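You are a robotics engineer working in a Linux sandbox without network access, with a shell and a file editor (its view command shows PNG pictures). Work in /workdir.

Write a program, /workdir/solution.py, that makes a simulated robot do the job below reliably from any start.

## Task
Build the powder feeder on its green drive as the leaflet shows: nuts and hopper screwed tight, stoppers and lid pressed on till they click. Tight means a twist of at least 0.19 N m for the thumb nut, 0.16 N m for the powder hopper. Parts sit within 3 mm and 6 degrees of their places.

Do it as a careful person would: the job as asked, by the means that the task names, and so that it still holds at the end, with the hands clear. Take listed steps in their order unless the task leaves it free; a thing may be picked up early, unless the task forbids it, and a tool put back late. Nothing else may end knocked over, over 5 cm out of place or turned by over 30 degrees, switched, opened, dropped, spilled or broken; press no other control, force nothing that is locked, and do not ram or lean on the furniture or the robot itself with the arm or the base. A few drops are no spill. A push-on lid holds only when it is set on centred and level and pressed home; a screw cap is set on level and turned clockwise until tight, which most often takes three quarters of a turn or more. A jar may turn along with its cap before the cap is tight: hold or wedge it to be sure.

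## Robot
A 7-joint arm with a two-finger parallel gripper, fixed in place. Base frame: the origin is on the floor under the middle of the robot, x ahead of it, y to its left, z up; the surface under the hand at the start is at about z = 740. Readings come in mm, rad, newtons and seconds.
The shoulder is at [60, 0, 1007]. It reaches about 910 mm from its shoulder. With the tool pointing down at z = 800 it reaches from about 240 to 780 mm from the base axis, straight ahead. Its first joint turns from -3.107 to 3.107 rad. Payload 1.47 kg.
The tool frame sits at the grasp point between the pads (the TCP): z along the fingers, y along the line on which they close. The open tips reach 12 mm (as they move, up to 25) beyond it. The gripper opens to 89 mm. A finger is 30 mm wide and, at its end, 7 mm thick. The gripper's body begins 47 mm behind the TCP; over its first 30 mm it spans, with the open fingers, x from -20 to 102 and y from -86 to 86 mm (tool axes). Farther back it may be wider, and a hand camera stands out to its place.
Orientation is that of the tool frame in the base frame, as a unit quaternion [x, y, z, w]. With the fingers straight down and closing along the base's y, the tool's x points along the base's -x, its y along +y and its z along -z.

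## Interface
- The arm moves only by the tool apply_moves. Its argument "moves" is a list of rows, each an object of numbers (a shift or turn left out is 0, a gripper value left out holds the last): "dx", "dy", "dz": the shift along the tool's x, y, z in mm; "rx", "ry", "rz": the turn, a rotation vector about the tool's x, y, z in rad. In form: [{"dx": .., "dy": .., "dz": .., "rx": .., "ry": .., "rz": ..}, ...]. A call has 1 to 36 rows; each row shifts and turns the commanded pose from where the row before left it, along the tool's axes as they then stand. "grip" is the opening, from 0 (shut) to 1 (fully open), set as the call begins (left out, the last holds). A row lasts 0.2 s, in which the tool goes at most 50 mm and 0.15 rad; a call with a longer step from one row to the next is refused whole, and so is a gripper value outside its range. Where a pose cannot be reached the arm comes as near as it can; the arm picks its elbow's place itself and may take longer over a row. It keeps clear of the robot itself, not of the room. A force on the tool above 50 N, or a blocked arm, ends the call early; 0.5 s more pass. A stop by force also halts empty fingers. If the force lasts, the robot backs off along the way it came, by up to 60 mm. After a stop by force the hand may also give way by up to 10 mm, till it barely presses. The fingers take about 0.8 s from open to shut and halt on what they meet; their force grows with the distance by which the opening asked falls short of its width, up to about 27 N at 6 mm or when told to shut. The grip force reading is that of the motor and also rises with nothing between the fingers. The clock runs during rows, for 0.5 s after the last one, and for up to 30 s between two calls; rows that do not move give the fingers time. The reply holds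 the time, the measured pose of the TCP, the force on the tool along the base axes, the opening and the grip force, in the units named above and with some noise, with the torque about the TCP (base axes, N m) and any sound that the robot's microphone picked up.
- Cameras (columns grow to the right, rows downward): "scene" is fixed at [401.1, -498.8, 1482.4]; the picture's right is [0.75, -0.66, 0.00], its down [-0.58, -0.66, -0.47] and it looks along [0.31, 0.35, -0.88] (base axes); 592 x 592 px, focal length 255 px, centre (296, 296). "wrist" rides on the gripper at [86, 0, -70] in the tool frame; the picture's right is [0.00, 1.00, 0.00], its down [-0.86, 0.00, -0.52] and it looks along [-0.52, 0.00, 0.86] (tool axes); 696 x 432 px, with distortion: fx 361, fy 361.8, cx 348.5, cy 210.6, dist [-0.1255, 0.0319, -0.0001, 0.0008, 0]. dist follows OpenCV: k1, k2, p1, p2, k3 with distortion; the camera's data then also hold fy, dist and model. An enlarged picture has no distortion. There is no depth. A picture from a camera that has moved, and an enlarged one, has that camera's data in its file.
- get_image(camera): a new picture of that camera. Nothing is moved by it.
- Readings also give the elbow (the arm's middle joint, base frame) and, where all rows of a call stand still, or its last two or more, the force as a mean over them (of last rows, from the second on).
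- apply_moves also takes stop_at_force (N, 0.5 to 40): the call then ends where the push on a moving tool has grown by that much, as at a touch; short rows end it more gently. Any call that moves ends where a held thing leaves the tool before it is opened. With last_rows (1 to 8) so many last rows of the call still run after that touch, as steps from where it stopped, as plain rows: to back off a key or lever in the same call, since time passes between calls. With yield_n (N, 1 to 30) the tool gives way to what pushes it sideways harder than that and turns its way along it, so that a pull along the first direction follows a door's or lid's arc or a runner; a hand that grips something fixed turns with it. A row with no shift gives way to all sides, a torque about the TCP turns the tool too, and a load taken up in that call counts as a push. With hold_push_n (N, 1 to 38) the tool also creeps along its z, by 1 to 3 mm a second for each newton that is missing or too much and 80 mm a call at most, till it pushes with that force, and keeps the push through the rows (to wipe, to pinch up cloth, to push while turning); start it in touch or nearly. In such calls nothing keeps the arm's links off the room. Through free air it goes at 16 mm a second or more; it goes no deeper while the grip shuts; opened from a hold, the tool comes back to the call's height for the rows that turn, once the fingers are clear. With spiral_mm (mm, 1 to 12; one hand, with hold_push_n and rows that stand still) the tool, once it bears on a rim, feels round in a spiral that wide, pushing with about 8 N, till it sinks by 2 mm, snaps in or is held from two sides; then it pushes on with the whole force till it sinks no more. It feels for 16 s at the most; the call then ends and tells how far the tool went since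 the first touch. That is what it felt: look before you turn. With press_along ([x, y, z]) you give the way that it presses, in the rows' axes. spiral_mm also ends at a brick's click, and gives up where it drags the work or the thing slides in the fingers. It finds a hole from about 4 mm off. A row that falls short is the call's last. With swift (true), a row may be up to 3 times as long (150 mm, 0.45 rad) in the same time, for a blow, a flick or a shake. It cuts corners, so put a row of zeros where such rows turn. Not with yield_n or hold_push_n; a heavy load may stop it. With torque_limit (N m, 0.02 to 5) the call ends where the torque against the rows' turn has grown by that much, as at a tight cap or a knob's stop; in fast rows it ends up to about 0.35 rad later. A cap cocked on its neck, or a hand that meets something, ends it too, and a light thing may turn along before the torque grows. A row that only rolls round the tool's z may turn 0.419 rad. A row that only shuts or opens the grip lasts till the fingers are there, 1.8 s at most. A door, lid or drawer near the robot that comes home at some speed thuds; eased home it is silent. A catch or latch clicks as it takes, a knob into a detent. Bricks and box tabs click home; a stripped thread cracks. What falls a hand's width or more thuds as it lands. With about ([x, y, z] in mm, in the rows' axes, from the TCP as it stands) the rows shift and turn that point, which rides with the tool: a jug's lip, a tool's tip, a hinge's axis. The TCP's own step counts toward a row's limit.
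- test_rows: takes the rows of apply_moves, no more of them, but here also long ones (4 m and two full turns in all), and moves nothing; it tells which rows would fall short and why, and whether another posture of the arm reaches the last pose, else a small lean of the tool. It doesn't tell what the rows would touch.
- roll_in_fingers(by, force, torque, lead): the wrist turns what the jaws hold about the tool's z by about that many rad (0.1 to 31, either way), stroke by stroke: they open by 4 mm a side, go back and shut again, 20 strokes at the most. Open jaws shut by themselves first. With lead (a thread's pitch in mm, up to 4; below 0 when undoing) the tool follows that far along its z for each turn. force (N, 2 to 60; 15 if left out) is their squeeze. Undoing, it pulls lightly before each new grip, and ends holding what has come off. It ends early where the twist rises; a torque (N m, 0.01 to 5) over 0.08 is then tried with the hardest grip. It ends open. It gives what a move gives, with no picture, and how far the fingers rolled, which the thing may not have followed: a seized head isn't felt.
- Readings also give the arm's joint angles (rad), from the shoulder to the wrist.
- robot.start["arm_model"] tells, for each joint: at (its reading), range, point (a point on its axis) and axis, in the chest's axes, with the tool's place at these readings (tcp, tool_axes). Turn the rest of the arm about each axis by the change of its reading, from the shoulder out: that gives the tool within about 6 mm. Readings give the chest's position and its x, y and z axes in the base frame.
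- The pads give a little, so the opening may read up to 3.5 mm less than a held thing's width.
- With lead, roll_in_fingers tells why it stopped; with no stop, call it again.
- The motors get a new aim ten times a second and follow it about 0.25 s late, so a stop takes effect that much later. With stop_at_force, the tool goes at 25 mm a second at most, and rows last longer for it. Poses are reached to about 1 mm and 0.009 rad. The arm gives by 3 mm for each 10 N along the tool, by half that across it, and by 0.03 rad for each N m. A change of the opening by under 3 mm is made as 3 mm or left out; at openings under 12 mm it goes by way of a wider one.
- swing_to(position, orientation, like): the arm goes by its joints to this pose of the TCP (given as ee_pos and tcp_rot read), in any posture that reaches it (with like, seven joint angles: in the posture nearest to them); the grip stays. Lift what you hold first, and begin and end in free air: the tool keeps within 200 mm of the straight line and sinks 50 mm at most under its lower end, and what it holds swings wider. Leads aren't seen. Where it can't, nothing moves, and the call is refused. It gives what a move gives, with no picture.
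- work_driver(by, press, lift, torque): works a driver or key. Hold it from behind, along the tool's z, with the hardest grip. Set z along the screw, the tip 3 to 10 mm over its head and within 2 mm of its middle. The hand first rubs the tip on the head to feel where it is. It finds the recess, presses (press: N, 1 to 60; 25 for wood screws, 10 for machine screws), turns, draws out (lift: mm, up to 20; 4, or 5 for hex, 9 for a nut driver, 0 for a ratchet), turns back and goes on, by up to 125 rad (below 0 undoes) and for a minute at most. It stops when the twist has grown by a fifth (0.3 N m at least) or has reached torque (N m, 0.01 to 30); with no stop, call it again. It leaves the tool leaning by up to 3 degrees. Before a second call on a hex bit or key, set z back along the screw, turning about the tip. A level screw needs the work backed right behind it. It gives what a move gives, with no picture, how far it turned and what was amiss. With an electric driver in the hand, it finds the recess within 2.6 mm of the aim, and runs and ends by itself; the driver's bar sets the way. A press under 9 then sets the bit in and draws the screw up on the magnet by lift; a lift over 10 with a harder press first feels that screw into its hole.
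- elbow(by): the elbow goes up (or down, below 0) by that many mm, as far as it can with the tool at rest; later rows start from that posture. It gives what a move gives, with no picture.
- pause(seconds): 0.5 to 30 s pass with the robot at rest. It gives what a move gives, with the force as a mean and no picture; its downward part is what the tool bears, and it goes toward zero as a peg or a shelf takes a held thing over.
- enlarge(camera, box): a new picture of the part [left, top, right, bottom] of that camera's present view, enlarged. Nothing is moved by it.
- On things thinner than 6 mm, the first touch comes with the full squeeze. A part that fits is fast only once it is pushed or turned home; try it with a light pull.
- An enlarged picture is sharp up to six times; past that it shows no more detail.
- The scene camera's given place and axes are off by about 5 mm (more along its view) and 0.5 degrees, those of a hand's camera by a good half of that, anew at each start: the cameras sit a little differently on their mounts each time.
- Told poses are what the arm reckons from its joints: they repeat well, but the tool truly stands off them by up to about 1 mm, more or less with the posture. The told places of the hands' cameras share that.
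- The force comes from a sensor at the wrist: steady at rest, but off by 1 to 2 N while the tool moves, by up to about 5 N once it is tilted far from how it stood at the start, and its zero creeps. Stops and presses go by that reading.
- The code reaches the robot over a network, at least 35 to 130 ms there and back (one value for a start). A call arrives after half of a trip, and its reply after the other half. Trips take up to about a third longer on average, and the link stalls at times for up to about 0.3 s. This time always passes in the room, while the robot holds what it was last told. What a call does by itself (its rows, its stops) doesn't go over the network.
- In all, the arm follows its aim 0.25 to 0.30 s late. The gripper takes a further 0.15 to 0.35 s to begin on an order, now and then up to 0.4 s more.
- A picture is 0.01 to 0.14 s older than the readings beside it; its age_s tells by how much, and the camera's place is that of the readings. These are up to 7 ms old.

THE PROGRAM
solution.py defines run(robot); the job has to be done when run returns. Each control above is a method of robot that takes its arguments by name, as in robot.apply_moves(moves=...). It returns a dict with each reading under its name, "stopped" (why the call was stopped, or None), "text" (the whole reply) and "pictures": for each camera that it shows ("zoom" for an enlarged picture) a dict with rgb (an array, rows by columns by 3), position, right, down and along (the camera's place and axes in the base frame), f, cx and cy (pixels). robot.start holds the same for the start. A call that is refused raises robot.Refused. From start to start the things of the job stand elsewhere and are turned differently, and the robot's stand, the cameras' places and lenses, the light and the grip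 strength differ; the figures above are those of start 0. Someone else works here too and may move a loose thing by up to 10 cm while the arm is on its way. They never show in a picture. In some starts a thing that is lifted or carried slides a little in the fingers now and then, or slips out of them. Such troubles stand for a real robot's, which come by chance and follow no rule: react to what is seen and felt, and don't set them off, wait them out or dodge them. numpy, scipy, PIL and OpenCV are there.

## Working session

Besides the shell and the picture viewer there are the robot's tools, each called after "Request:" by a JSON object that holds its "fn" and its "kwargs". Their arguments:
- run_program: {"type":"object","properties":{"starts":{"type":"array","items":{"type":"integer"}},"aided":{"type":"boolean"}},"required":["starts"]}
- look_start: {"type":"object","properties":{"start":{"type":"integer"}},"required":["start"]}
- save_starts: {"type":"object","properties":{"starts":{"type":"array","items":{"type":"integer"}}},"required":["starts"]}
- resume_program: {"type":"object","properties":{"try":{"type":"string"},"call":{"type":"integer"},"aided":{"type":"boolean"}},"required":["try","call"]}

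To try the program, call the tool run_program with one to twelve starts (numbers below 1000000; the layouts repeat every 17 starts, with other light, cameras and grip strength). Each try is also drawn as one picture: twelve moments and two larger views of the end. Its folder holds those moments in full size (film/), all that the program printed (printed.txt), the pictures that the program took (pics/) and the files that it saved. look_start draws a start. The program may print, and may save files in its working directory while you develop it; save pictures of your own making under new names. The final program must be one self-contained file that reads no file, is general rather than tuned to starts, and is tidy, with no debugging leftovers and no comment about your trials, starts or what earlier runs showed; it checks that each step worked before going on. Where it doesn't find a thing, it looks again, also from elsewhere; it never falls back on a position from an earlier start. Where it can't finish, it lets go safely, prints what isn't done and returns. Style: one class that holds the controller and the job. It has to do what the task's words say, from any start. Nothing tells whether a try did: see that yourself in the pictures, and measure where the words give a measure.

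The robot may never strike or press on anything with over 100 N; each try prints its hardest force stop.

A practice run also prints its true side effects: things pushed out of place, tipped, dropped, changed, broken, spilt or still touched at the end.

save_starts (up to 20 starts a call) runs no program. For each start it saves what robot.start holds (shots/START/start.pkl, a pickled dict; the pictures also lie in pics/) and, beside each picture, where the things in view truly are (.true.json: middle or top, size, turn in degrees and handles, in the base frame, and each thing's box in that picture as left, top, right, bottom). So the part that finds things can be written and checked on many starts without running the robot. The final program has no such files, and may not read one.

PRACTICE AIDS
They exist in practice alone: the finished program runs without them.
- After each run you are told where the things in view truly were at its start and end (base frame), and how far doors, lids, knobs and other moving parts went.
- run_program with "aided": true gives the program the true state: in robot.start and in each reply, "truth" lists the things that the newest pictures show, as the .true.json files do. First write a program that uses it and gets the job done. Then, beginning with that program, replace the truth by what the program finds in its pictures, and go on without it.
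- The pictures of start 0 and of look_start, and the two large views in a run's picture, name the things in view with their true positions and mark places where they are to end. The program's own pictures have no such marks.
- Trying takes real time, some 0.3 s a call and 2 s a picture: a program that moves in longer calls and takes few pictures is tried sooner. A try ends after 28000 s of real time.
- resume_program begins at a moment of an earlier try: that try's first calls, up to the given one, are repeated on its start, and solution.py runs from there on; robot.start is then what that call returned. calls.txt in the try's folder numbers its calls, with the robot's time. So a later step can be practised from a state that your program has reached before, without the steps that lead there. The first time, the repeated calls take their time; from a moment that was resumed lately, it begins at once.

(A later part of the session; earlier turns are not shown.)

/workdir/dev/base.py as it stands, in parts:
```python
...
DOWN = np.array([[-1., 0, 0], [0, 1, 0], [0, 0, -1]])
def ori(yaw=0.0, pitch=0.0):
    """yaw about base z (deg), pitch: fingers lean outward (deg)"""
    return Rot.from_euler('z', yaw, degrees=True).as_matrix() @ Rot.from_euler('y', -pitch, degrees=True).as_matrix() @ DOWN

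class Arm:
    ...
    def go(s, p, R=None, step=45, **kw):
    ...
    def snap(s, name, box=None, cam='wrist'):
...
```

Request:
{"fn": "run_program", "kwargs": {"starts": [0], "aided": true}}

```text
start 0: the program ran to its end; ended at 10 s after 12 calls; force stops 0; side effects: none; picture: runs/003_start0/film.png
truly, at the start (base frame, mm): white thrust washer middle [712.0, 85.0, 771.0], turned 90.0 degrees; metering disc middle [776.0, -376.0, 748.0], turned 104.0 degrees; chamber ring middle [716.0, -252.0, 753.0], turned 110.0 degrees; chamber cover middle [575.0, -285.0, 752.0], turned -81.0 degrees; brass washer middle [660.0, 80.0, 771.0], turned 90.0 degrees; spreader shoe middle [608.0, 80.0, 760.0], turned 90.0 degrees; suction shoe middle [608.0, 130.0, 760.0], turned 90.0 degrees; stirrer middle [785.0, 120.0, 795.0], turned 90.0 degrees; thumb nut middle [702.0, 187.0, 770.0], turned 90.0 degrees; thumb nut middle [655.0, 199.0, 770.0], turned 98.0 degrees; gas stopper middle [608.0, 180.0, 768.0], turned 90.0 degrees; outlet stopper middle [608.0, 230.0, 768.0], turned 90.0 degrees; powder hopper middle [550.0, -454.0, 788.0], turned -87.0 degrees; hopper lid middle [891.0, 184.0, 757.0], turned 69.0 degrees
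truly, at the end (base frame, mm): metering disc middle [776.0, -376.0, 748.0], turned 104.0 degrees; chamber ring middle [716.0, -252.0, 753.0], turned 110.0 degrees; chamber cover middle [575.0, -285.0, 752.0], turned -81.0 degrees; brass washer middle [660.0, 130.0, 771.0], turned 90.0 degrees; spreader shoe middle [608.0, 80.0, 760.0], turned 90.0 degrees; suction shoe middle [608.0, 130.0, 760.0], turned 90.0 degrees; stirrer middle [785.0, 120.0, 795.0], turned 90.0 degrees; thumb nut middle [702.0, 187.0, 770.0], turned 90.0 degrees; thumb nut middle [655.0, 199.0, 770.0], turned 98.0 degrees; gas stopper middle [608.0, 180.0, 768.0], turned 90.0 degrees; outlet stopper middle [608.0, 230.0, 768.0], turned 90.0 degrees; powder hopper middle [550.0, -454.0, 788.0], turned -87.0 degrees; hopper lid middle [891.0, 184.0, 757.0], turned 69.0 degrees; locating pin middle [570.0, -511.0, 763.0], turned 90.0 degrees; brass bush middle [616.0, -511.0, 764.0], turned 90.0 degrees; knurled nut middle [664.0, -511.0, 766.0], turned 90.0 degrees
go [ 600  -60 1050] -> [600.0, -60.1, 1049.7] None [0.1, 0.1, -0.4] [1.539, -0.824, -1.272, 1.986, -0.993, 1.114, -2.613]
time: 1.6
ee_pos: [600.0, -60.1, 1049.7]
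tcp_rot: [0.001, 0.977, 0.0, 0.215]
wrist_force: [0.1, 0.1, -0.4]
moment: [0.0, -0.02, 0.0]
finger_gap: 88.8
finger_force: 0.0
joint angles: [1.539, -0.824, -1.272, 1.986, -0.993, 1.114, -2.613]
elbow: [104.0, -206.0, 1218.1]
joints allow a turn about the tool's z of: [6.283, -0.524]
chest position: [0.1, 0.1, 1006.9]
chest axes: [[1.0, 0.0, 0.0], [0.0, 1.0, 0.0], [0.0, 0.0, 1.0]]
dict_keys(['stopped', 'text', 'time', 'ee_pos', 'tcp_rot', 'wrist_force', 'moment', 'finger_gap', 'finger_force', 'joint angles', 'elbow', "joints allow a turn about the tool's z of", 'chest position', 'chest axes', 'truth', 'pictures']) dict_keys([])
taken
dict_keys(['stopped', 'text', 'taken', 'truth', 'pictures'])
1.66 times; it has an f, cx and cy of its own
{'position': array([ 491.3,  -60.8, 1077.2]), 'right': array([ 1.e-03,  1.e+00, -8.e-04]), 'down': array([5.568e-01, 1.000e-04, 8.306e-01]), 'along': array([ 0.8306, -0.0013, -0.5568]), 'f': 598.1, 'cx': 345.7, 'cy': 102.6, 'age_s': 0.079, 'rgb': (434, 696, 3)}
go [ 720  -60 1000] -> [720.0, -59.6, 999.9] None [0.1, 0.1, 0.2] [2.058, -0.883, -1.71, 1.593, -1.077, 1.054, -2.66]
go [630 -60 900] -> [630.2, -61.1, 900.4] None [0.4, 0.0, 0.0] [2.086, -0.929, -1.785, 1.639, -0.927, 1.36, -2.702]
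go [630 150 900] -> [630.0, 149.8, 899.0] None [0.8, -0.5, -0.4] [2.512, -0.944, -1.822, 1.566, -0.934, 1.37, -2.354]
go [ 600 -300  930] -> [600.9, -300.7, 928.6] None [0.0, -0.2, -0.1] [1.866, -1.384, -1.333, 1.319, -1.44, 1.84, -3.061]
```

```bash
cd /workdir; ls -R runs/003_start0; cat runs/003_start0/calls.txt
```

```text
runs/003_start0:
c0.pkl
c0.png
calls.txt
d0.pkl
d0.png
film
film.png
l0.pkl
l0.png
l0z.pkl
l0z.png
l1.pkl
l1.png
pics
printed.txt
s0.pkl
s0.png
solution.py
t0.pkl
t0.png

runs/003_start0/film:
00_0s.png
01_0s.png
02_0s.png
03_6s.png
04_6s.png
05_6s.png
06_6s.png
07_6s.png
08_6s.png
09_10s.png
10_10s.png
11_10s.png

runs/003_start0/pics:
000_scene.json
000_scene.png
000_wrist.json
000_wrist.png
002_wrist.json
002_wrist.png
003_zoom.json
003_zoom.png
005_wrist.json
005_wrist.png
007_wrist.json
007_wrist.png
010_wrist.json
010_wrist.png
012_wrist.json
012_wrist.png
013_zoom.json
013_zoom.png
1 1.6 s apply_moves
2 1.7 s get_image
3 1.7 s enlarge
4 3.1 s apply_moves
5 3.2 s get_image
6 4.7 s apply_moves
7 4.8 s get_image
8 6.4 s apply_moves
9 6.5 s get_image
10 9.5 s apply_moves
11 9.6 s get_image
12 9.6 s enlarge
```

View /workdir/runs/003_start0/film.png

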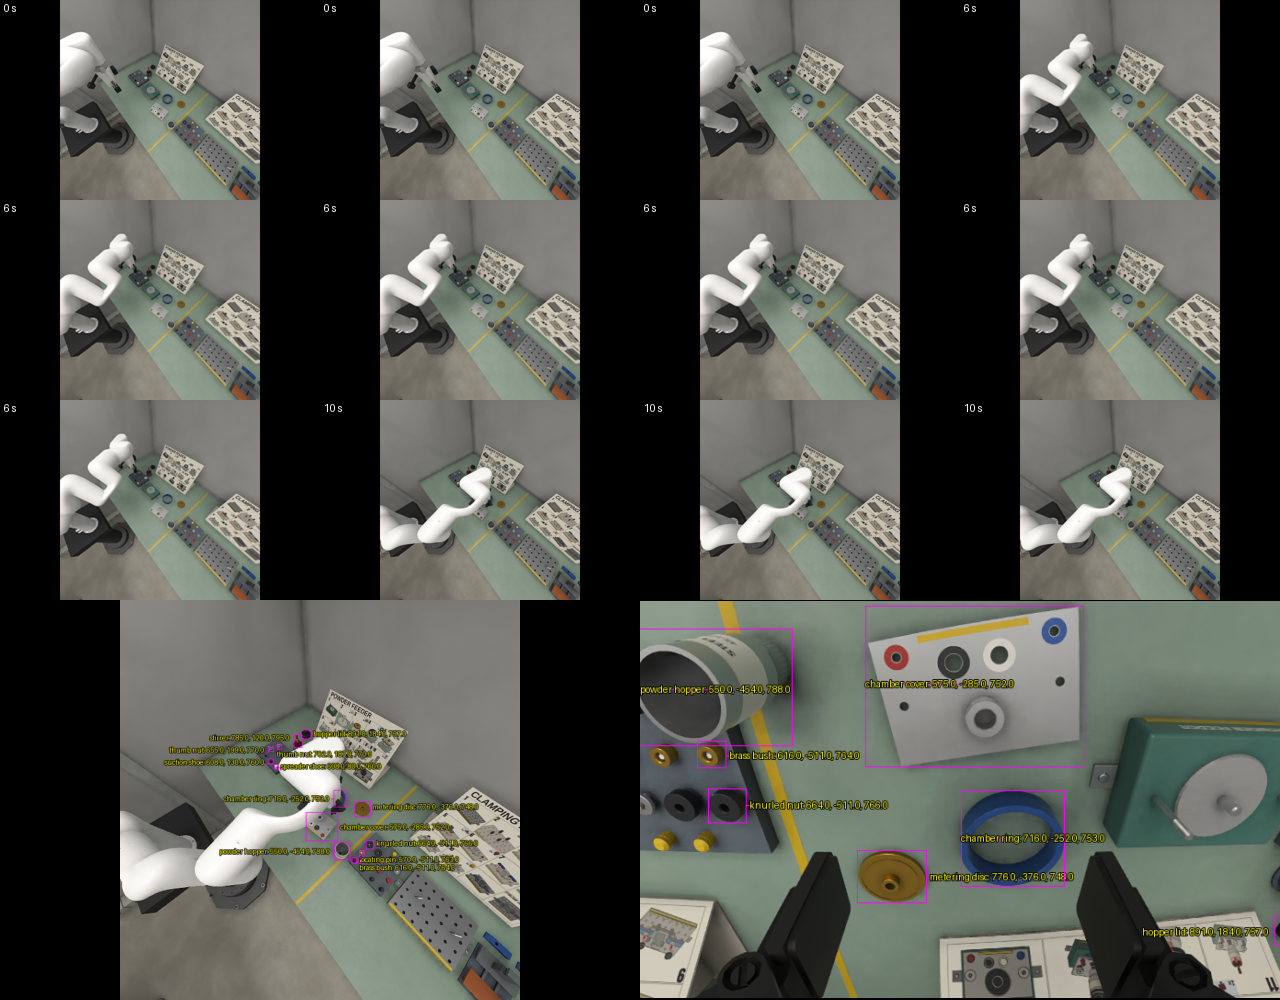

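```bash
cd /workdir/runs/003_start0; python3 -c "
import cv2, numpy as np
ims=[cv2.imread(n+'.png')[::-1,::-1] for n in ['l0','l1','d0','t0']]
cv2.imwrite('/workdir/pics/a.png', np.vstack([np.hstack(ims[:2]),np.hstack(ims[2:])]))
"
```

```text
(no output)
```

View /workdir/pics/a.png

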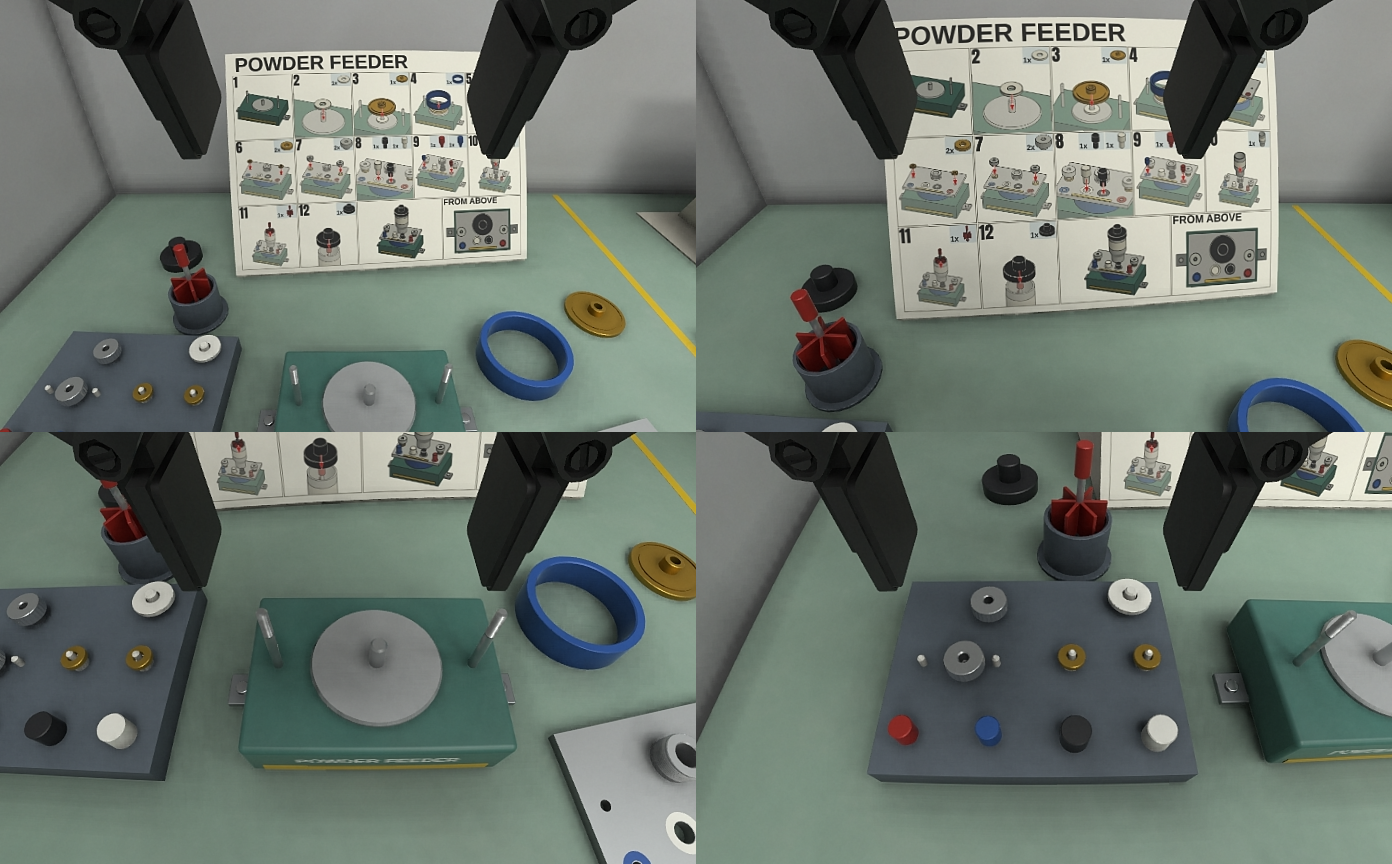

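```bash
cd /workdir; cat dev/base.py > solution.py; cat >> solution.py <<'EOF'

def project(pic, P):
    d = np.array(P, float) - pic['position']
    x, y, z = d @ pic['right'], d @ pic['down'], d @ pic['along']
    x, y = x/z, y/z
    if 'dist' in pic:
        k1, k2, p1, p2, k3 = pic['dist']; r2 = x*x+y*y
        g = 1 + k1*r2 + k2*r2*r2
        x, y = x*g + 2*p1*x*y + p2*(r2+2*x*x), y*g + p1*(r2+2*y*y) + 2*p2*x*y
    return pic['cx'] + pic['f']*x, pic['cy'] + pic.get('fy', pic['f'])*y

def zoom(a, name, P, half):
    pic = a.pic
    u, v = project(pic, P)
    h = half * pic['f'] / np.linalg.norm(np.array(P) - pic['position'])
    a.snap(name, [int(max(0,u-h*1.3)), int(max(0,v-h)), int(min(696,u+h*1.3)), int(min(432,v+h))])

def run(robot):
    a = Arm(robot)
    a.go([720, -100, 1050], ori(0, 38))
    a.snap('l1')
    for i in range(3):
        for j in range(3):
            a.snap(f'lz{i}{j}', [170+j*125, 40+i*95, 170+j*125+160, 40+i*95+125])
    a.go([630, -60, 900], ori(0, 0))
    a.pic = a.snap('d0')['pictures']['wrist']
    zoom(a, 'dz', [660,-60,790], 70)
    a.go([630, 150, 880], ori(0, 0))
    a.pic = a.snap('t0')['pictures']['wrist']
    zoom(a, 'tz0', [635,105,770], 50)
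    zoom(a, 'tz1', [635,205,770], 50)
    zoom(a, 'tz2', [712,85,770], 30)
    a.go([700, 150, 920], ori(0, 0))
    a.pic = a.snap('t1')['pictures']['wrist']
    zoom(a, 'tz3', [785,120,795], 70)
    zoom(a, 'tz4', [891,184,757], 50)
    a.go([560, -285, 900], ori(0, 0))
    a.pic = a.snap('c0')['pictures']['wrist']
    zoom(a, 'cz', [575,-285,752], 70)
    a.go([720, -320, 900], ori(0, 0))
    a.pic = a.snap('r0')['pictures']['wrist']
    zoom(a, 'rz', [716,-252,752], 60)
    zoom(a, 'mz', [776,-376,752], 45)
    a.go([450, -420, 920], ori(0, 0))
    a.pic = a.snap('h0')['pictures']['wrist']
    zoom(a, 'hz', [550,-454,788], 70)
EOF
```

```text
(no output)
```

Request:
{"fn": "run_program", "kwargs": {"starts": [0], "aided": true}}

```text
start 0: the program ran to its end; ended at 15 s after 33 calls; force stops 0; side effects: none; picture: runs/004_start0/film.png
truly, at the start (base frame, mm): white thrust washer middle [712.0, 85.0, 771.0], turned 90.0 degrees; metering disc middle [776.0, -376.0, 748.0], turned 104.0 degrees; chamber ring middle [716.0, -252.0, 753.0], turned 110.0 degrees; chamber cover middle [575.0, -285.0, 752.0], turned -81.0 degrees; brass washer middle [660.0, 80.0, 771.0], turned 90.0 degrees; spreader shoe middle [608.0, 80.0, 760.0], turned 90.0 degrees; suction shoe middle [608.0, 130.0, 760.0], turned 90.0 degrees; stirrer middle [785.0, 120.0, 795.0], turned 90.0 degrees; thumb nut middle [702.0, 187.0, 770.0], turned 90.0 degrees; thumb nut middle [655.0, 199.0, 770.0], turned 98.0 degrees; gas stopper middle [608.0, 180.0, 768.0], turned 90.0 degrees; outlet stopper middle [608.0, 230.0, 768.0], turned 90.0 degrees; powder hopper middle [550.0, -454.0, 788.0], turned -87.0 degrees; hopper lid middle [891.0, 184.0, 757.0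], turned 69.0 degrees
truly, at the end (base frame, mm): white thrust washer middle [712.0, 85.0, 771.0], turned 90.0 degrees; metering disc middle [776.0, -376.0, 748.0], turned 104.0 degrees; chamber ring middle [716.0, -252.0, 753.0], turned 110.0 degrees; chamber cover middle [575.0, -285.0, 752.0], turned -81.0 degrees; spreader shoe middle [608.0, 80.0, 760.0], turned 90.0 degrees; suction shoe middle [608.0, 130.0, 760.0], turned 90.0 degrees; stirrer middle [785.0, 120.0, 795.0], turned 90.0 degrees; thumb nut middle [702.0, 187.0, 770.0], turned 90.0 degrees; thumb nut middle [655.0, 199.0, 770.0], turned 98.0 degrees; powder hopper middle [550.0, -454.0, 788.0], turned -87.0 degrees; hopper lid middle [891.0, 184.0, 757.0], turned 69.0 degrees; brass bush middle [616.0, -511.0, 764.0], turned 90.0 degrees; locating pin middle [570.0, -511.0, 763.0], turned 90.0 degrees; knurled nut middle [664.0, -511.0, 766.0], turned 90.0 degrees; brass bush middle [616.0, -557.0, 764.0], turned 90.0 degrees; locating pin middle [570.0, -557.0, 763.0], turned 90.0 degrees
go [ 720 -100 1050] -> [720.5, -100.3, 1050.1] None [0.5, 0.4, -0.2] [1.847, -0.906, -1.578, 1.705, -1.203, 0.883, -2.649]
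go [630 -60 900] -> [630.2, -59.9, 899.5] None [0.3, 0.1, 0.0] [2.073, -0.948, -1.761, 1.653, -0.958, 1.363, -2.677]
go [630 150 880] -> [630.7, 148.4, 880.8] None [0.1, -0.3, 0.3] [2.503, -0.986, -1.822, 1.583, -0.974, 1.353, -2.342]
go [700 150 920] -> [700.0, 151.3, 919.6] None [0.3, -0.3, -0.1] [2.784, -1.065, -1.906, 1.093, -0.974, 1.543, -2.499]
go [ 560 -285  900] -> [560.5, -285.0, 897.7] None [0.6, 0.5, 0.2] [1.66, -1.075, -1.662, 1.614, -1.068, 1.466, -3.06]
go [ 720 -320  900] -> [618.8, -299.5, 896.9] None [0.5, -0.2, 0.1] [1.927, -1.454, -1.337, 1.267, -1.517, 1.831, -3.06]
go [ 450 -420  920] -> [607.8, -307.2, 899.0] None [0.2, -0.5, 0.1] [1.894, -1.48, -1.299, 1.304, -1.548, 1.859, -3.061]
```

```bash
cd /workdir/runs/004_start0; python3 -c "
import cv2, numpy as np
def L(n): return cv2.imread(n+'.png')[::-1,::-1]
print([L(f'lz{i}{j}').shape for i in range(3) for j in range(3)])
rows=[np.hstack([L(f'lz{i}{j}') for j in (2,1,0)]) for i in (2,1,0)]
cv2.imwrite('/workdir/pics/a.png', np.vstack(rows))
cv2.imwrite('/workdir/pics/b.png', L('l1'))
"
```

```text
[(434, 696, 3), (434, 696, 3), (434, 696, 3), (434, 696, 3), (434, 696, 3), (434, 696, 3), (434, 696, 3), (434, 696, 3), (434, 696, 3)]
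```

View /workdir/pics/a.png

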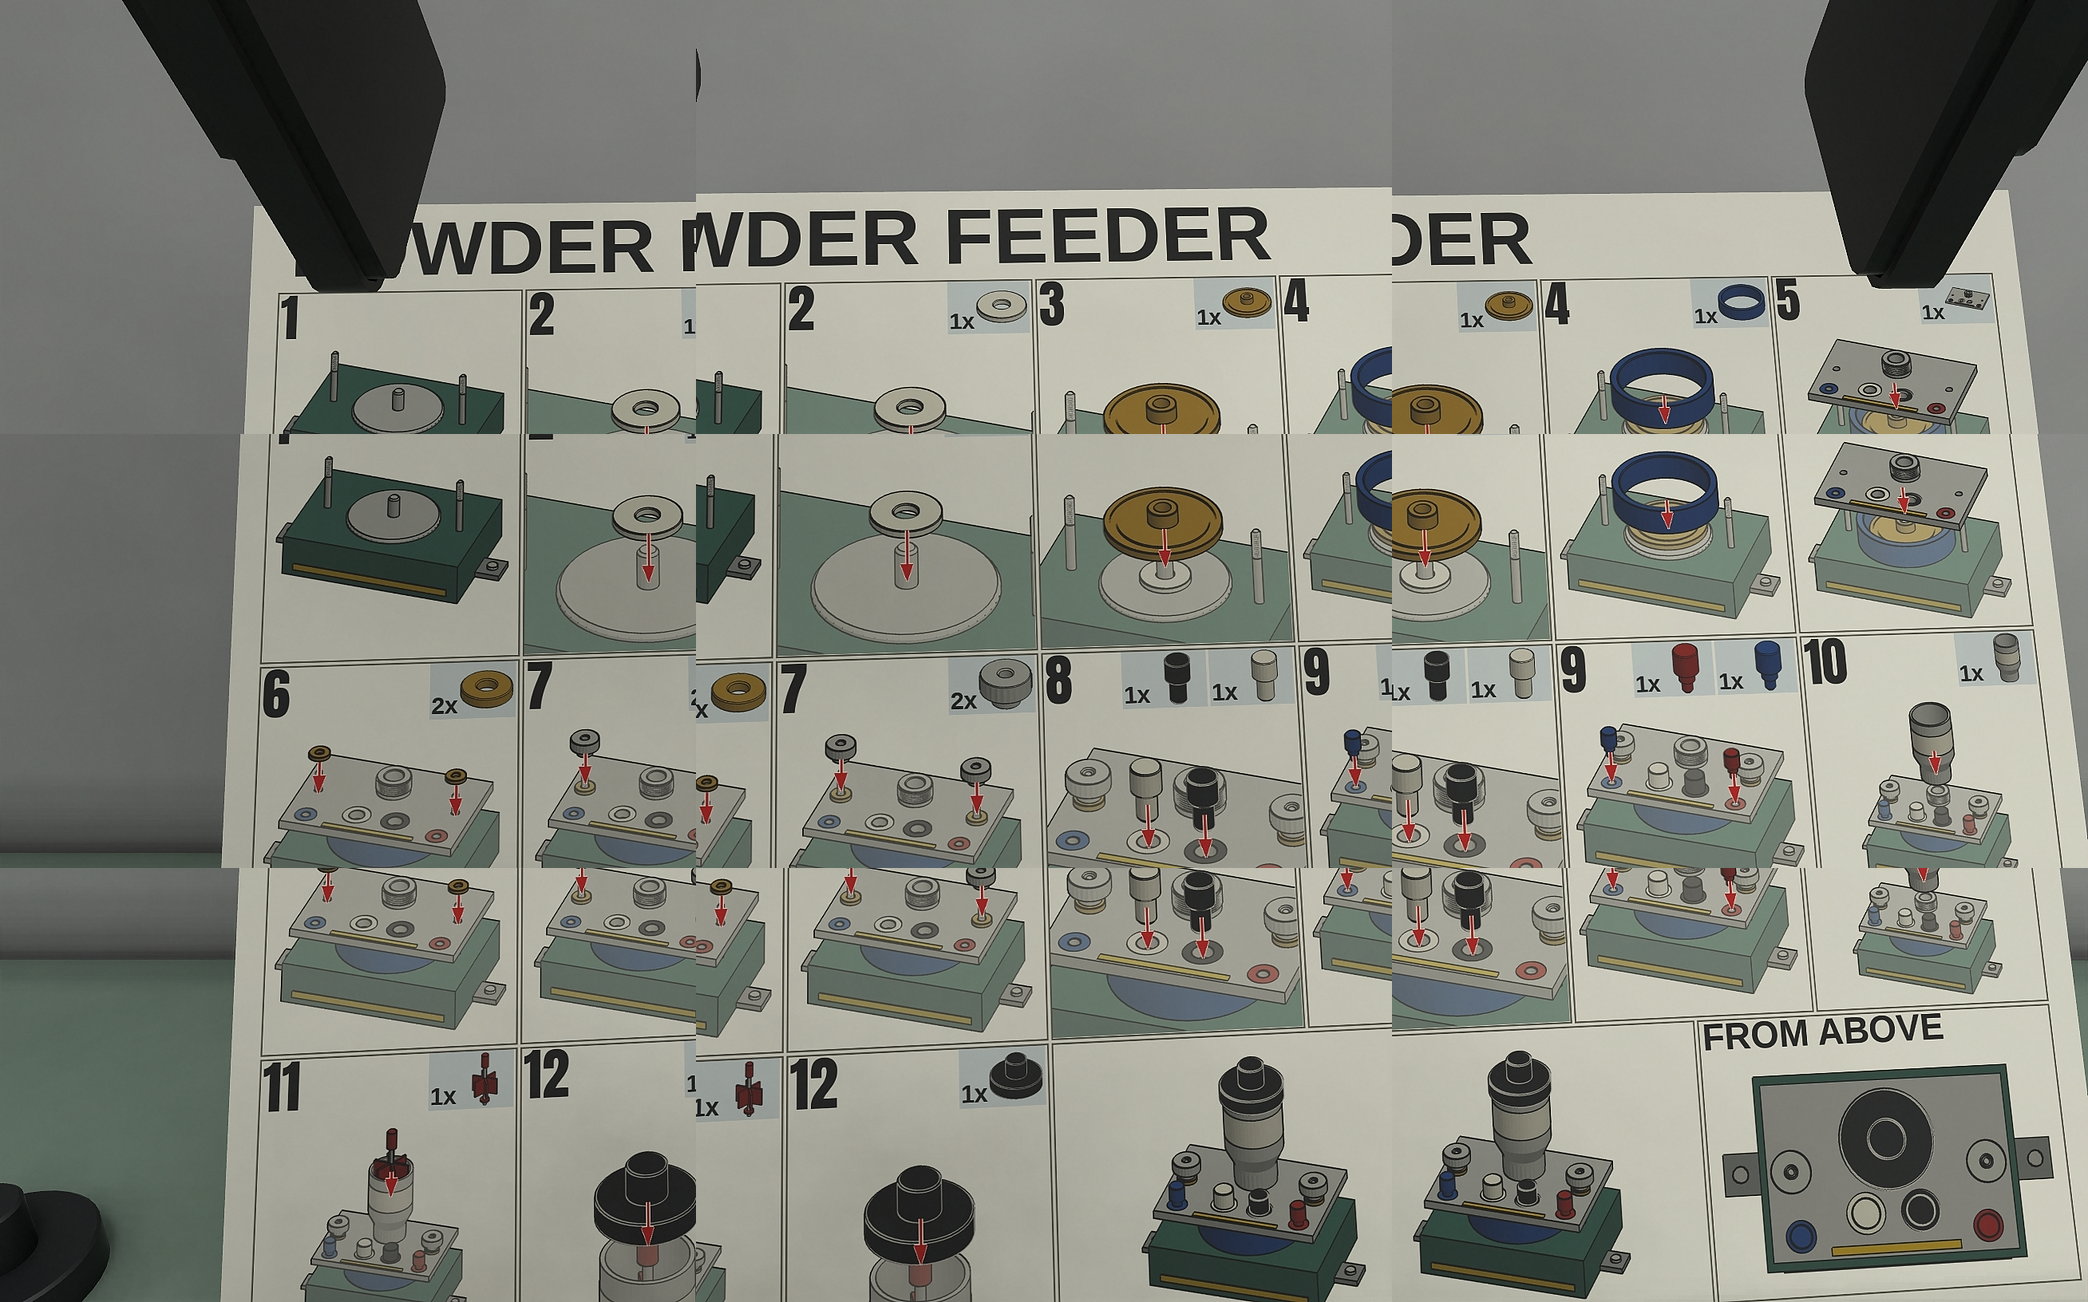

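```bash
cd /workdir/runs/004_start0; python3 -c "
import cv2, numpy as np
def L(n): return cv2.imread(n+'.png')[::-1,::-1]
N=['dz','tz0','tz1','tz2','tz3','tz4','cz','rz','hz']
rows=[np.hstack([L(n) for n in N[i:i+3]]) for i in (0,3,6)]
cv2.imwrite('/workdir/pics/a.png', np.vstack(rows))
"
```

```text
(no output)
```

View /workdir/pics/a.png

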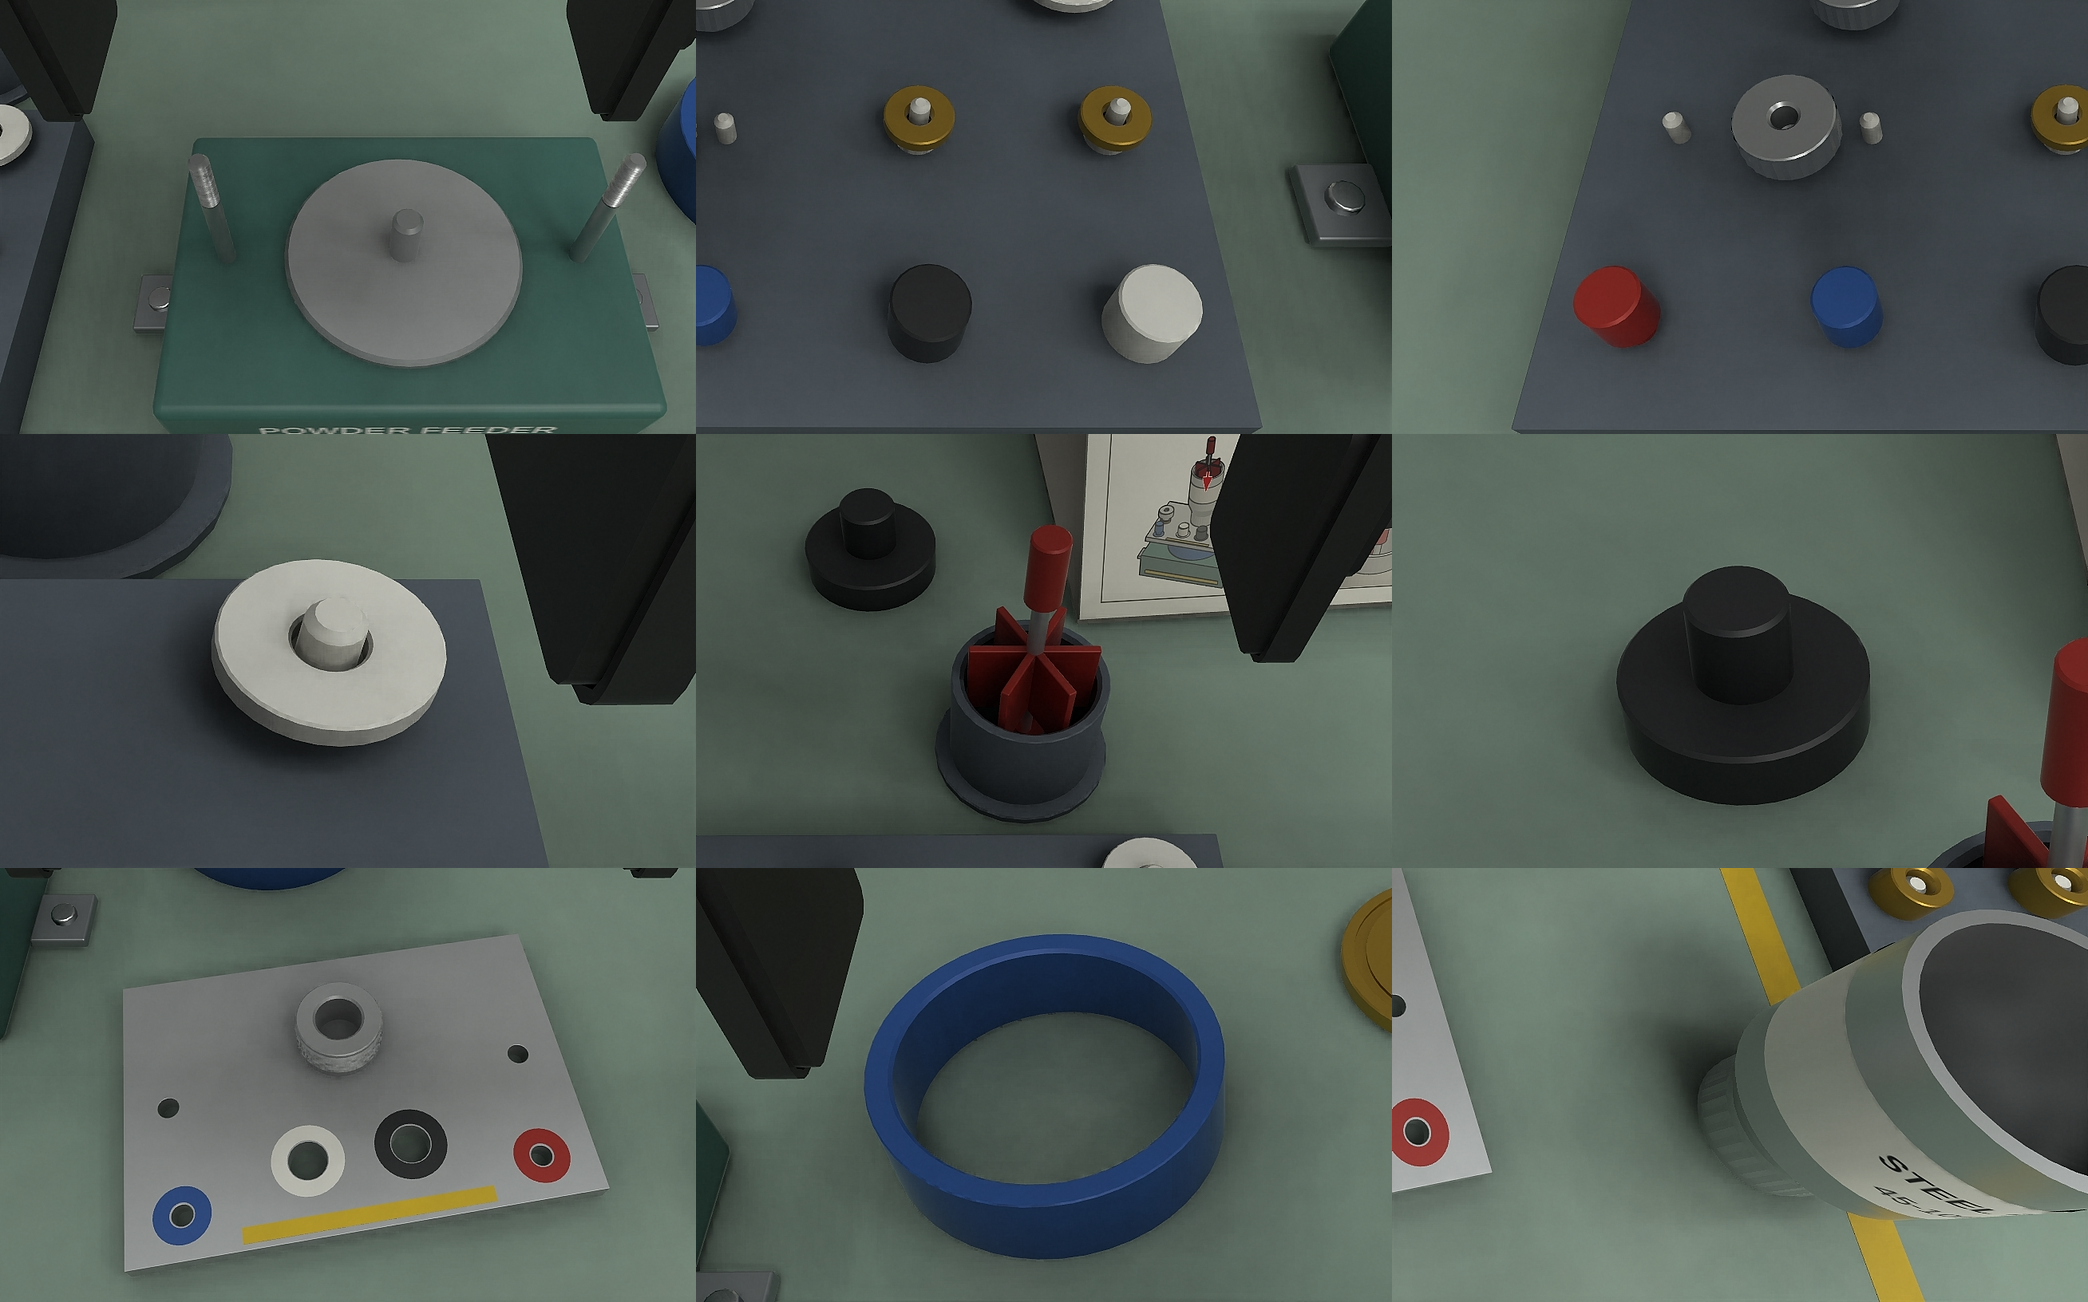

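```bash
cd /workdir; cat > dev/kin.py <<'EOF'
import numpy as np, pickle
from scipy.spatial.transform import Rotation as Rot
class Kin:
    def __init__(s, start):
        m = start['arm_model']
        s.at = np.array(m['at']); s.lim = np.array(m['range'])
        c = np.array(start['chest position'])
        s.pt = np.array(m['point']) + c
        s.ax = np.array(m['axis']); s.ax /= np.linalg.norm(s.ax, axis=1)[:, None]
        s.tcp = np.array(m['tcp']) + c
        s.R0 = np.array(m['tool_axes']).T
    def fk(s, q):
        R = np.eye(3); t = np.zeros(3); P = []; A = []
        for i in range(7):
            P.append(R @ s.pt[i] + t); A.append(R @ s.ax[i])
            Ri = Rot.from_rotvec(s.ax[i] * (q[i] - s.at[i])).as_matrix()
            t = t + R @ (s.pt[i] - Ri @ s.pt[i]); R = R @ Ri
        return R @ s.tcp + t, R @ s.R0, np.array(P), np.array(A)
    def ik(s, p, Rt, q0=None):
        az = np.arctan2(p[1], p[0]-60)
        q = np.array([az, 0.3, 0, 1.5, 0, 1.3, 0]) if q0 is None else np.array(q0, float)
        for it in range(100):
            x, R, P, A = s.fk(q)
            e = np.r_[(p - x)/300, Rot.from_matrix(Rt @ R.T).as_rotvec()]
            J = np.vstack([np.cross(A, x - P).T/300, A.T]); J[:, 2] = 0
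            d = J.T @ np.linalg.solve(J @ J.T + 1e-3*np.eye(6), e)
            d *= min(1, 0.3/np.abs(d).max()) if np.abs(d).max()>0 else 1
            q = np.clip(q + d, s.lim[:, 0], s.lim[:, 1])
            if np.linalg.norm(e) < 1e-4: break
        return q, np.linalg.norm(p - x), np.linalg.norm(e[3:])
EOF
cat > /tmp/t.py <<'EOF'
import sys; sys.path.insert(0,'dev')
from kin import *; from base import *
st=pickle.load(open('shots/12/start.pkl','rb')); k=Kin(st)
print(st['arm_model'])
def o(az,lean,roll):
    return Rot.from_euler('z',az).as_matrix()@Rot.from_euler('y',-lean,degrees=True).as_matrix()@DOWN@Rot.from_euler('z',roll,degrees=True).as_matrix()
for name,p in [('drive',(650,-60,800)),('top',(672,-60,960)),('top2',(672,-60,1020)),('wash',(712,85,790)),('nut',(703,239,800)),('stir',(785,120,850)),('stir up',(785,120,920)),('lid',(891,184,775)),('lid2',(831,248,775)),('disc',(836,-381,760)),('disc2',(776,-376,760)),('ring',(735,-215,770)),('hop',(684,-439,830))]:
    p=np.array(p,float); az=np.arctan2(p[1],p[0]-60)
    for lean in range(0,75,5):
        q,e,r=k.ik(p,o(az,lean,180))
        if e<0.5: print(name,round(np.hypot(p[0]-60,p[1])),lean,q.round(2), k.fk(q)[2][[3,5]].round()[:,2]); break
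    else: print(name,'no',e,r,q)
EOF
python3 /tmp/t.py
```

```text
{'at': [-0.52011, -0.06056, 0.01484, 1.68424, 0.00105, 1.51826, 2.6358], 'range': [[-3.05433, 3.05433], [-2.02458, 2.05949], [-3.05433, 3.05433], [-0.05236, 3.15905], [-3.05433, 3.05433], [-1.65806, 3.10669], [-3.05433, 3.05433]], 'point': [[60.0, 0.0, 0.0], [60.0, 0.0, 0.0], [44.6, 8.8, 292.5], [90.5, -16.6, 295.6], [393.4, -184.0, 354.9], [393.4, -184.0, 354.9], [459.8, -220.8, 257.9]], 'axis': [[0.0, 0.0, 1.0], [0.497, 0.8677, 0.0], [-0.0525, 0.0301, 0.9982], [0.484, 0.875, -0.0009], [0.8738, -0.4834, -0.0529], [0.4841, 0.875, 0.0002], [-0.0003, 0.0004, -1.0]], 'slides': [False, False, False, False, False, False, False], 'tcp': [459.8, -220.7, 108.1], 'tool_axes': [[-1.0, -0.0004, 0.0003], [-0.0004, 1.0, 0.0004], [-0.0003, 0.0004, -1.0]]}
drive 593 0 [-0.1   0.61  0.    1.69 -0.    0.84 -0.  ] [1218. 1047.]
top 615 0 [-0.1   0.51  0.    1.37 -0.    1.26 -0.  ] [1237. 1207.]
top2 615 0 [-0.1   0.51  0.    1.2  -0.    1.43 -0.  ] [1237. 1267.]
wash 658 0 [ 0.13  0.84  0.    1.32 -0.    0.98 -0.  ] [1163. 1037.]
nut 686 0 [ 0.36  0.96  0.    1.09 -0.    1.1  -0.  ] [1133. 1047.]
stir 735 5 [ 0.16  1.12  0.    0.67 -0.    1.27 -0.  ] [1088. 1089.]
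stir up 735 10 [ 0.16  0.93  0.    0.84 -0.    1.2  -0.  ] [1140. 1150.]
lid 851 40 [ 0.22  1.37  0.    0.71 -0.    0.36 -0.  ] [1015.  915.]
lid2 810 25 [ 0.31  1.26  0.    0.77 -0.    0.68 -0.  ] [1047.  967.]
disc 864 45 [-0.46  1.57  0.    0.44  0.    0.35 -0.  ] [955. 881.]
disc2 809 25 [-0.48  1.28  0.    0.77 -0.    0.66 -0.  ] [1040.  952.]
ring 708 0 [-0.31  1.13  0.    0.85 -0.    1.16 -0.  ] [1083. 1017.]
hop 763 10 [-0.61  1.24  0.    0.53 -0.    1.2  -0.  ] [1051. 1060.]
```

```bash
cd /workdir; cat > dev/base.py <<'EOF'
import numpy as np, cv2, pickle
from scipy.spatial.transform import Rotation as Rot

DOWN = np.array([[1., 0, 0], [0, -1, 0], [0, 0, -1]])

def ori(p, lean=0.0, yaw=0.0):
    """yaw: heading of the tool x in the base frame (deg); lean outward from the shoulder (deg)"""
    az = np.arctan2(p[1], p[0] - 60)
    ax = np.array([np.sin(az), -np.cos(az), 0])
    return Rot.from_rotvec(ax * np.radians(lean)).as_matrix() @ Rot.from_euler('z', yaw, degrees=True).as_matrix() @ DOWN

def project(pic, P):
    d = np.array(P, float) - pic['position']
    x, y, z = d @ pic['right'], d @ pic['down'], d @ pic['along']
    x, y = x/z, y/z
    if 'dist' in pic:
        k1, k2, p1, p2, k3 = pic['dist']; r2 = x*x+y*y
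        g = 1 + k1*r2 + k2*r2*r2
        x, y = x*g + 2*p1*x*y + p2*(r2+2*x*x), y*g + p1*(r2+2*y*y) + 2*p2*x*y
    return pic['cx'] + pic['f']*x, pic['cy'] + pic.get('fy', pic['f'])*y

class Arm:
    def __init__(s, robot):
        s.r = robot
        s.last = robot.start
        s.sync()
    def sync(s):
        s.p = np.array(s.last['ee_pos'], float)
        s.R = Rot.from_quat(s.last['tcp_rot']).as_matrix()
    def rows(s, p, R, step=45, turn=0.14):
        p = np.array(p, float)
        rv = Rot.from_matrix(s.R.T @ R).as_rotvec()
        n = int(max(1, np.ceil(np.linalg.norm(p - s.p) / step), np.ceil(np.linalg.norm(rv) / turn)))
        out = []
        Rk = s.R
        d = (p - s.p) / n
        for k in range(n):
            l = Rk.T @ d
            out.append(dict(dx=l[0], dy=l[1], dz=l[2], rx=rv[0]/n, ry=rv[1]/n, rz=rv[2]/n))
            Rk = Rk @ Rot.from_rotvec(rv/n).as_matrix()
        return [{k: float(v) for k, v in r.items()} for r in out]
    def show(s, tag):
        l = s.last
        print(tag, 't', l['time'], l['ee_pos'], l['tcp_rot'], l['stopped'], 'F', l['wrist_force'], 'M', l['moment'], 'gap', l['finger_gap'], l['finger_force'], 'q', l['joint angles'])
    def raw(s, rows, tag='raw', **kw):
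        s.last = s.r.apply_moves(moves=rows, **kw); s.show(tag); return s.last
    def go(s, p, R=None, step=45, **kw):
        R = s.R if R is None else R
        rows = s.rows(p, R, step)
        while rows:
            s.last = s.r.apply_moves(moves=rows[:36], **kw)
            rows = rows[36:]
        s.p = np.array(p, float); s.R = R
        if s.last['stopped']: s.sync()
        s.show('go %s' % np.round(p, 1))
        return s.last
    def swing(s, p, R):
        az = np.arctan2(p[1], p[0] - 60)
        s.last = s.r.swing_to(position=list(map(float, p)), orientation=Rot.from_matrix(R).as_quat().tolist(), like=[az, 0.2, 0, 1.7, 0, 1.3, az])
        s.p = np.array(p, float); s.R = R
        s.show('swing')
    def snap(s, name, box=None, cam='wrist'):
        if box is None:
            r = s.r.get_image(camera=cam); pic = r['pictures'][cam]
            if cam == 'wrist': s.pic = pic
        else:
            r = s.r.enlarge(camera=cam, box=box); pic = r['pictures']['zoom']
        cv2.imwrite(f'{name}.png', pic['rgb'][:, :, ::-1])
        pickle.dump(dict(pic=pic, pos=s.last['ee_pos'], rot=s.last['tcp_rot'], q=s.last['joint angles'], gap=s.last['finger_gap'], truth=r.get('truth')), open(f'{name}.pkl', 'wb'))
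        return r
    def zoom(a, name, P, half):
        pic = a.pic
        u, v = project(pic, P)
        h = half * pic['f'] / np.linalg.norm(np.array(P) - pic['position'])
        a.snap(name, [int(max(0,u-h*1.3)), int(max(0,v-h)), int(min(696,u+h*1.3)), int(min(432,v+h))])
EOF
cat dev/base.py > solution.py; cat >> solution.py <<'EOF'

def run(robot):
    a = Arm(robot)
    p = [500, 0, 1030]
    a.swing(p, ori(p))
    print(a.last['text'])
    for i in range(3): a.raw([{}])
    p = [500, 60, 850]
    a.go(p, ori(p))
    for i in range(3): a.raw([{}])
    for i in range(3): a.raw([{'dx': 0.3}])
    for i in range(3): a.raw([{'dx': -0.3}])
    for i, g in enumerate([1, 0.83, 0.6, 0.4, 0.3, 0.2, 0.1, 0.0]):
        a.go([500, 60, 775], grip=g)
        a.raw([{}]*3)
        a.snap(f'f{i}')
        a.go([500, 60, 745], step=1, stop_at_force=3)
        if i == 0: print(a.last['text'])
        a.raw([{}]*3)
        a.raw([{'dz': 1}]+[{}]*3)
        a.sync()
    a.go([500, 60, 900], grip=1)
    a.raw([{}]*3)
    for n, p, lean in [('a', [650,-250,1080], 25), ('b', [680,100,1080], 25), ('c', [700,-60,900], 20)]:
        a.go(p, ori(p, lean))
        a.snap(n)
EOF
```

```text
(no output)
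```

Request:
{"fn": "run_program", "kwargs": {"starts": [0]}}

```text
start 0: the program ran to its end; ended at 95 s after 70 calls; force stops 0; side effects: none; picture: runs/005_start0/film.png
truly, at the start (base frame, mm): white thrust washer middle [712.0, 85.0, 771.0], turned 90.0 degrees; metering disc middle [776.0, -376.0, 748.0], turned 104.0 degrees; chamber ring middle [716.0, -252.0, 753.0], turned 110.0 degrees; chamber cover middle [575.0, -285.0, 752.0], turned -81.0 degrees; brass washer middle [660.0, 80.0, 771.0], turned 90.0 degrees; spreader shoe middle [608.0, 80.0, 760.0], turned 90.0 degrees; suction shoe middle [608.0, 130.0, 760.0], turned 90.0 degrees; stirrer middle [785.0, 120.0, 795.0], turned 90.0 degrees; thumb nut middle [702.0, 187.0, 770.0], turned 90.0 degrees; thumb nut middle [655.0, 199.0, 770.0], turned 98.0 degrees; gas stopper middle [608.0, 180.0, 768.0], turned 90.0 degrees; outlet stopper middle [608.0, 230.0, 768.0], turned 90.0 degrees; powder hopper middle [550.0, -454.0, 788.0], turned -87.0 degrees; hopper lid middle [891.0, 184.0, 757.0], turned 69.0 degrees
truly, at the end (base frame, mm): white thrust washer middle [712.0, 85.0, 771.0], turned 90.0 degrees; metering disc middle [776.0, -376.0, 748.0], turned 104.0 degrees; chamber ring middle [716.0, -252.0, 753.0], turned 110.0 degrees; chamber cover middle [575.0, -285.0, 752.0], turned -81.0 degrees; brass washer middle [660.0, 80.0, 771.0], turned 90.0 degrees; brass washer middle [660.0, 130.0, 771.0], turned 90.0 degrees; spreader shoe middle [608.0, 80.0, 760.0], turned 90.0 degrees; suction shoe middle [608.0, 130.0, 760.0], turned 90.0 degrees; stirrer middle [785.0, 120.0, 795.0], turned 90.0 degrees; thumb nut middle [702.0, 187.0, 770.0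], turned 90.0 degrees; thumb nut middle [655.0, 199.0, 770.0], turned 98.0 degrees; gas stopper middle [608.0, 180.0, 768.0], turned 90.0 degrees; powder hopper middle [550.0, -454.0, 788.0], turned -87.0 degrees; hopper lid middle [891.0, 184.0, 757.0], turned 69.0 degrees; feeder leaflet middle [963.0, -111.0, 873.0], turned -86.0 degrees
e force on the tool changed by as much as was asked; the commanded pose now lies on the row's line, as far along as the tool got F [-0.1, 0.1, 0.4] M [-0.03, 0.01, 0.0] gap 8.1 0.1 q [0.077, 0.29, 0.056, 2.346, -0.033, 0.51, 0.157]
raw t 75.4 [499.6, 60.0, 764.4] [1.0, 0.001, -0.001, 0.0] None F [0.0, 0.0, 0.2] M [-0.01, 0.01, 0.0] gap 8.1 0.2 q [0.077, 0.29, 0.056, 2.346, -0.033, 0.51, 0.159]
raw t 76.8 [499.7, 60.0, 764.4] [1.0, 0.001, -0.001, 0.0] None F [-0.6, 0.1, 2.6] M [-0.04, 0.02, 0.0] gap 8.1 0.0 q [0.077, 0.29, 0.056, 2.344, -0.033, 0.51, 0.159]
go [500  60 775] t 78.2 [499.9, 60.2, 774.4] [1.0, 0.001, -0.001, 0.0] None F [0.0, -0.2, 0.0] M [0.02, -0.01, -0.01] gap 0.0 5.9 q [0.075, 0.264, 0.058, 2.344, -0.03, 0.538, 0.155]
raw t 79.3 [499.8, 60.2, 774.3] [1.0, 0.001, -0.001, 0.0] None F [0.1, -0.2, -0.1] M [0.02, 0.01, -0.01] gap 0.0 5.6 q [0.075, 0.264, 0.058, 2.344, -0.03, 0.538, 0.155]
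go [500  60 745] t 82.5 [499.7, 60.0, 763.7] [1.0, 0.001, -0.001, 0.0] stopped in row 12: the force on the tool changed by as much as was asked; the commanded pose now lies on the row's line, as far along as the tool got F [0.2, 0.1, 0.3] M [-0.02, 0.0, 0.0] gap 0.0 6.4 q [0.077, 0.291, 0.056, 2.344, -0.033, 0.508, 0.159]
raw t 83.7 [499.6, 60.0, 763.7] [1.0, 0.001, -0.001, 0.0] None F [0.2, 0.0, 0.3] M [-0.02, 0.03, 0.0] gap 0.0 5.8 q [0.077, 0.291, 0.056, 2.346, -0.033, 0.508, 0.159]
raw t 85.0 [499.7, 60.1, 763.7] [1.0, 0.001, -0.001, 0.0] None F [-0.6, -0.1, 2.8] M [-0.02, 0.03, 0.0] gap 0.0 6.0 q [0.077, 0.291, 0.056, 2.344, -0.033, 0.508, 0.159]
go [500  60 900] t 86.5 [499.9, 60.1, 899.5] [1.0, 0.001, 0.0, -0.001] None F [0.0, -0.2, 0.3] M [0.03, -0.03, 0.0] gap 88.8 0.0 q [0.07, -0.002, 0.066, 2.248, 0.002, 0.894, 0.134]
raw t 87.8 [499.7, 60.0, 899.3] [1.0, 0.001, 0.0, 0.0] None F [0.1, -0.2, 0.2] M [0.01, 0.01, 0.0] gap 88.8 0.2 q [0.07, -0.002, 0.066, 2.25, 0.002, 0.894, 0.133]
go [ 650 -250 1080] t 90.2 [649.6, -250.1, 1079.2] [0.977, -0.002, 0.198, 0.084] None F [-0.2, 0.3, -0.5] M [-0.06, -0.06, -0.02] gap 88.8 0.0 q [-0.237, 0.229, -0.187, 1.595, 0.058, 0.887, -0.431]
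go [ 680  100 1080] t 92.4 [679.6, 99.4, 1078.4] [0.976, -0.002, 0.214, -0.033] None F [0.4, 0.2, -0.7] M [-0.04, 0.02, -0.01] gap 88.8 0.0 q [0.119, 0.178, 0.045, 1.662, -0.016, 0.866, 0.173]
go [700 -60 900] t 94.5 [698.8, -60.3, 898.7] [0.985, -0.001, 0.172, 0.017] None F [0.1, 0.8, -0.3] M [-0.07, 0.01, -0.02] gap 88.8 0.0 q [-0.063, 0.422, -0.033, 1.806, 0.021, 0.567, -0.106]
```

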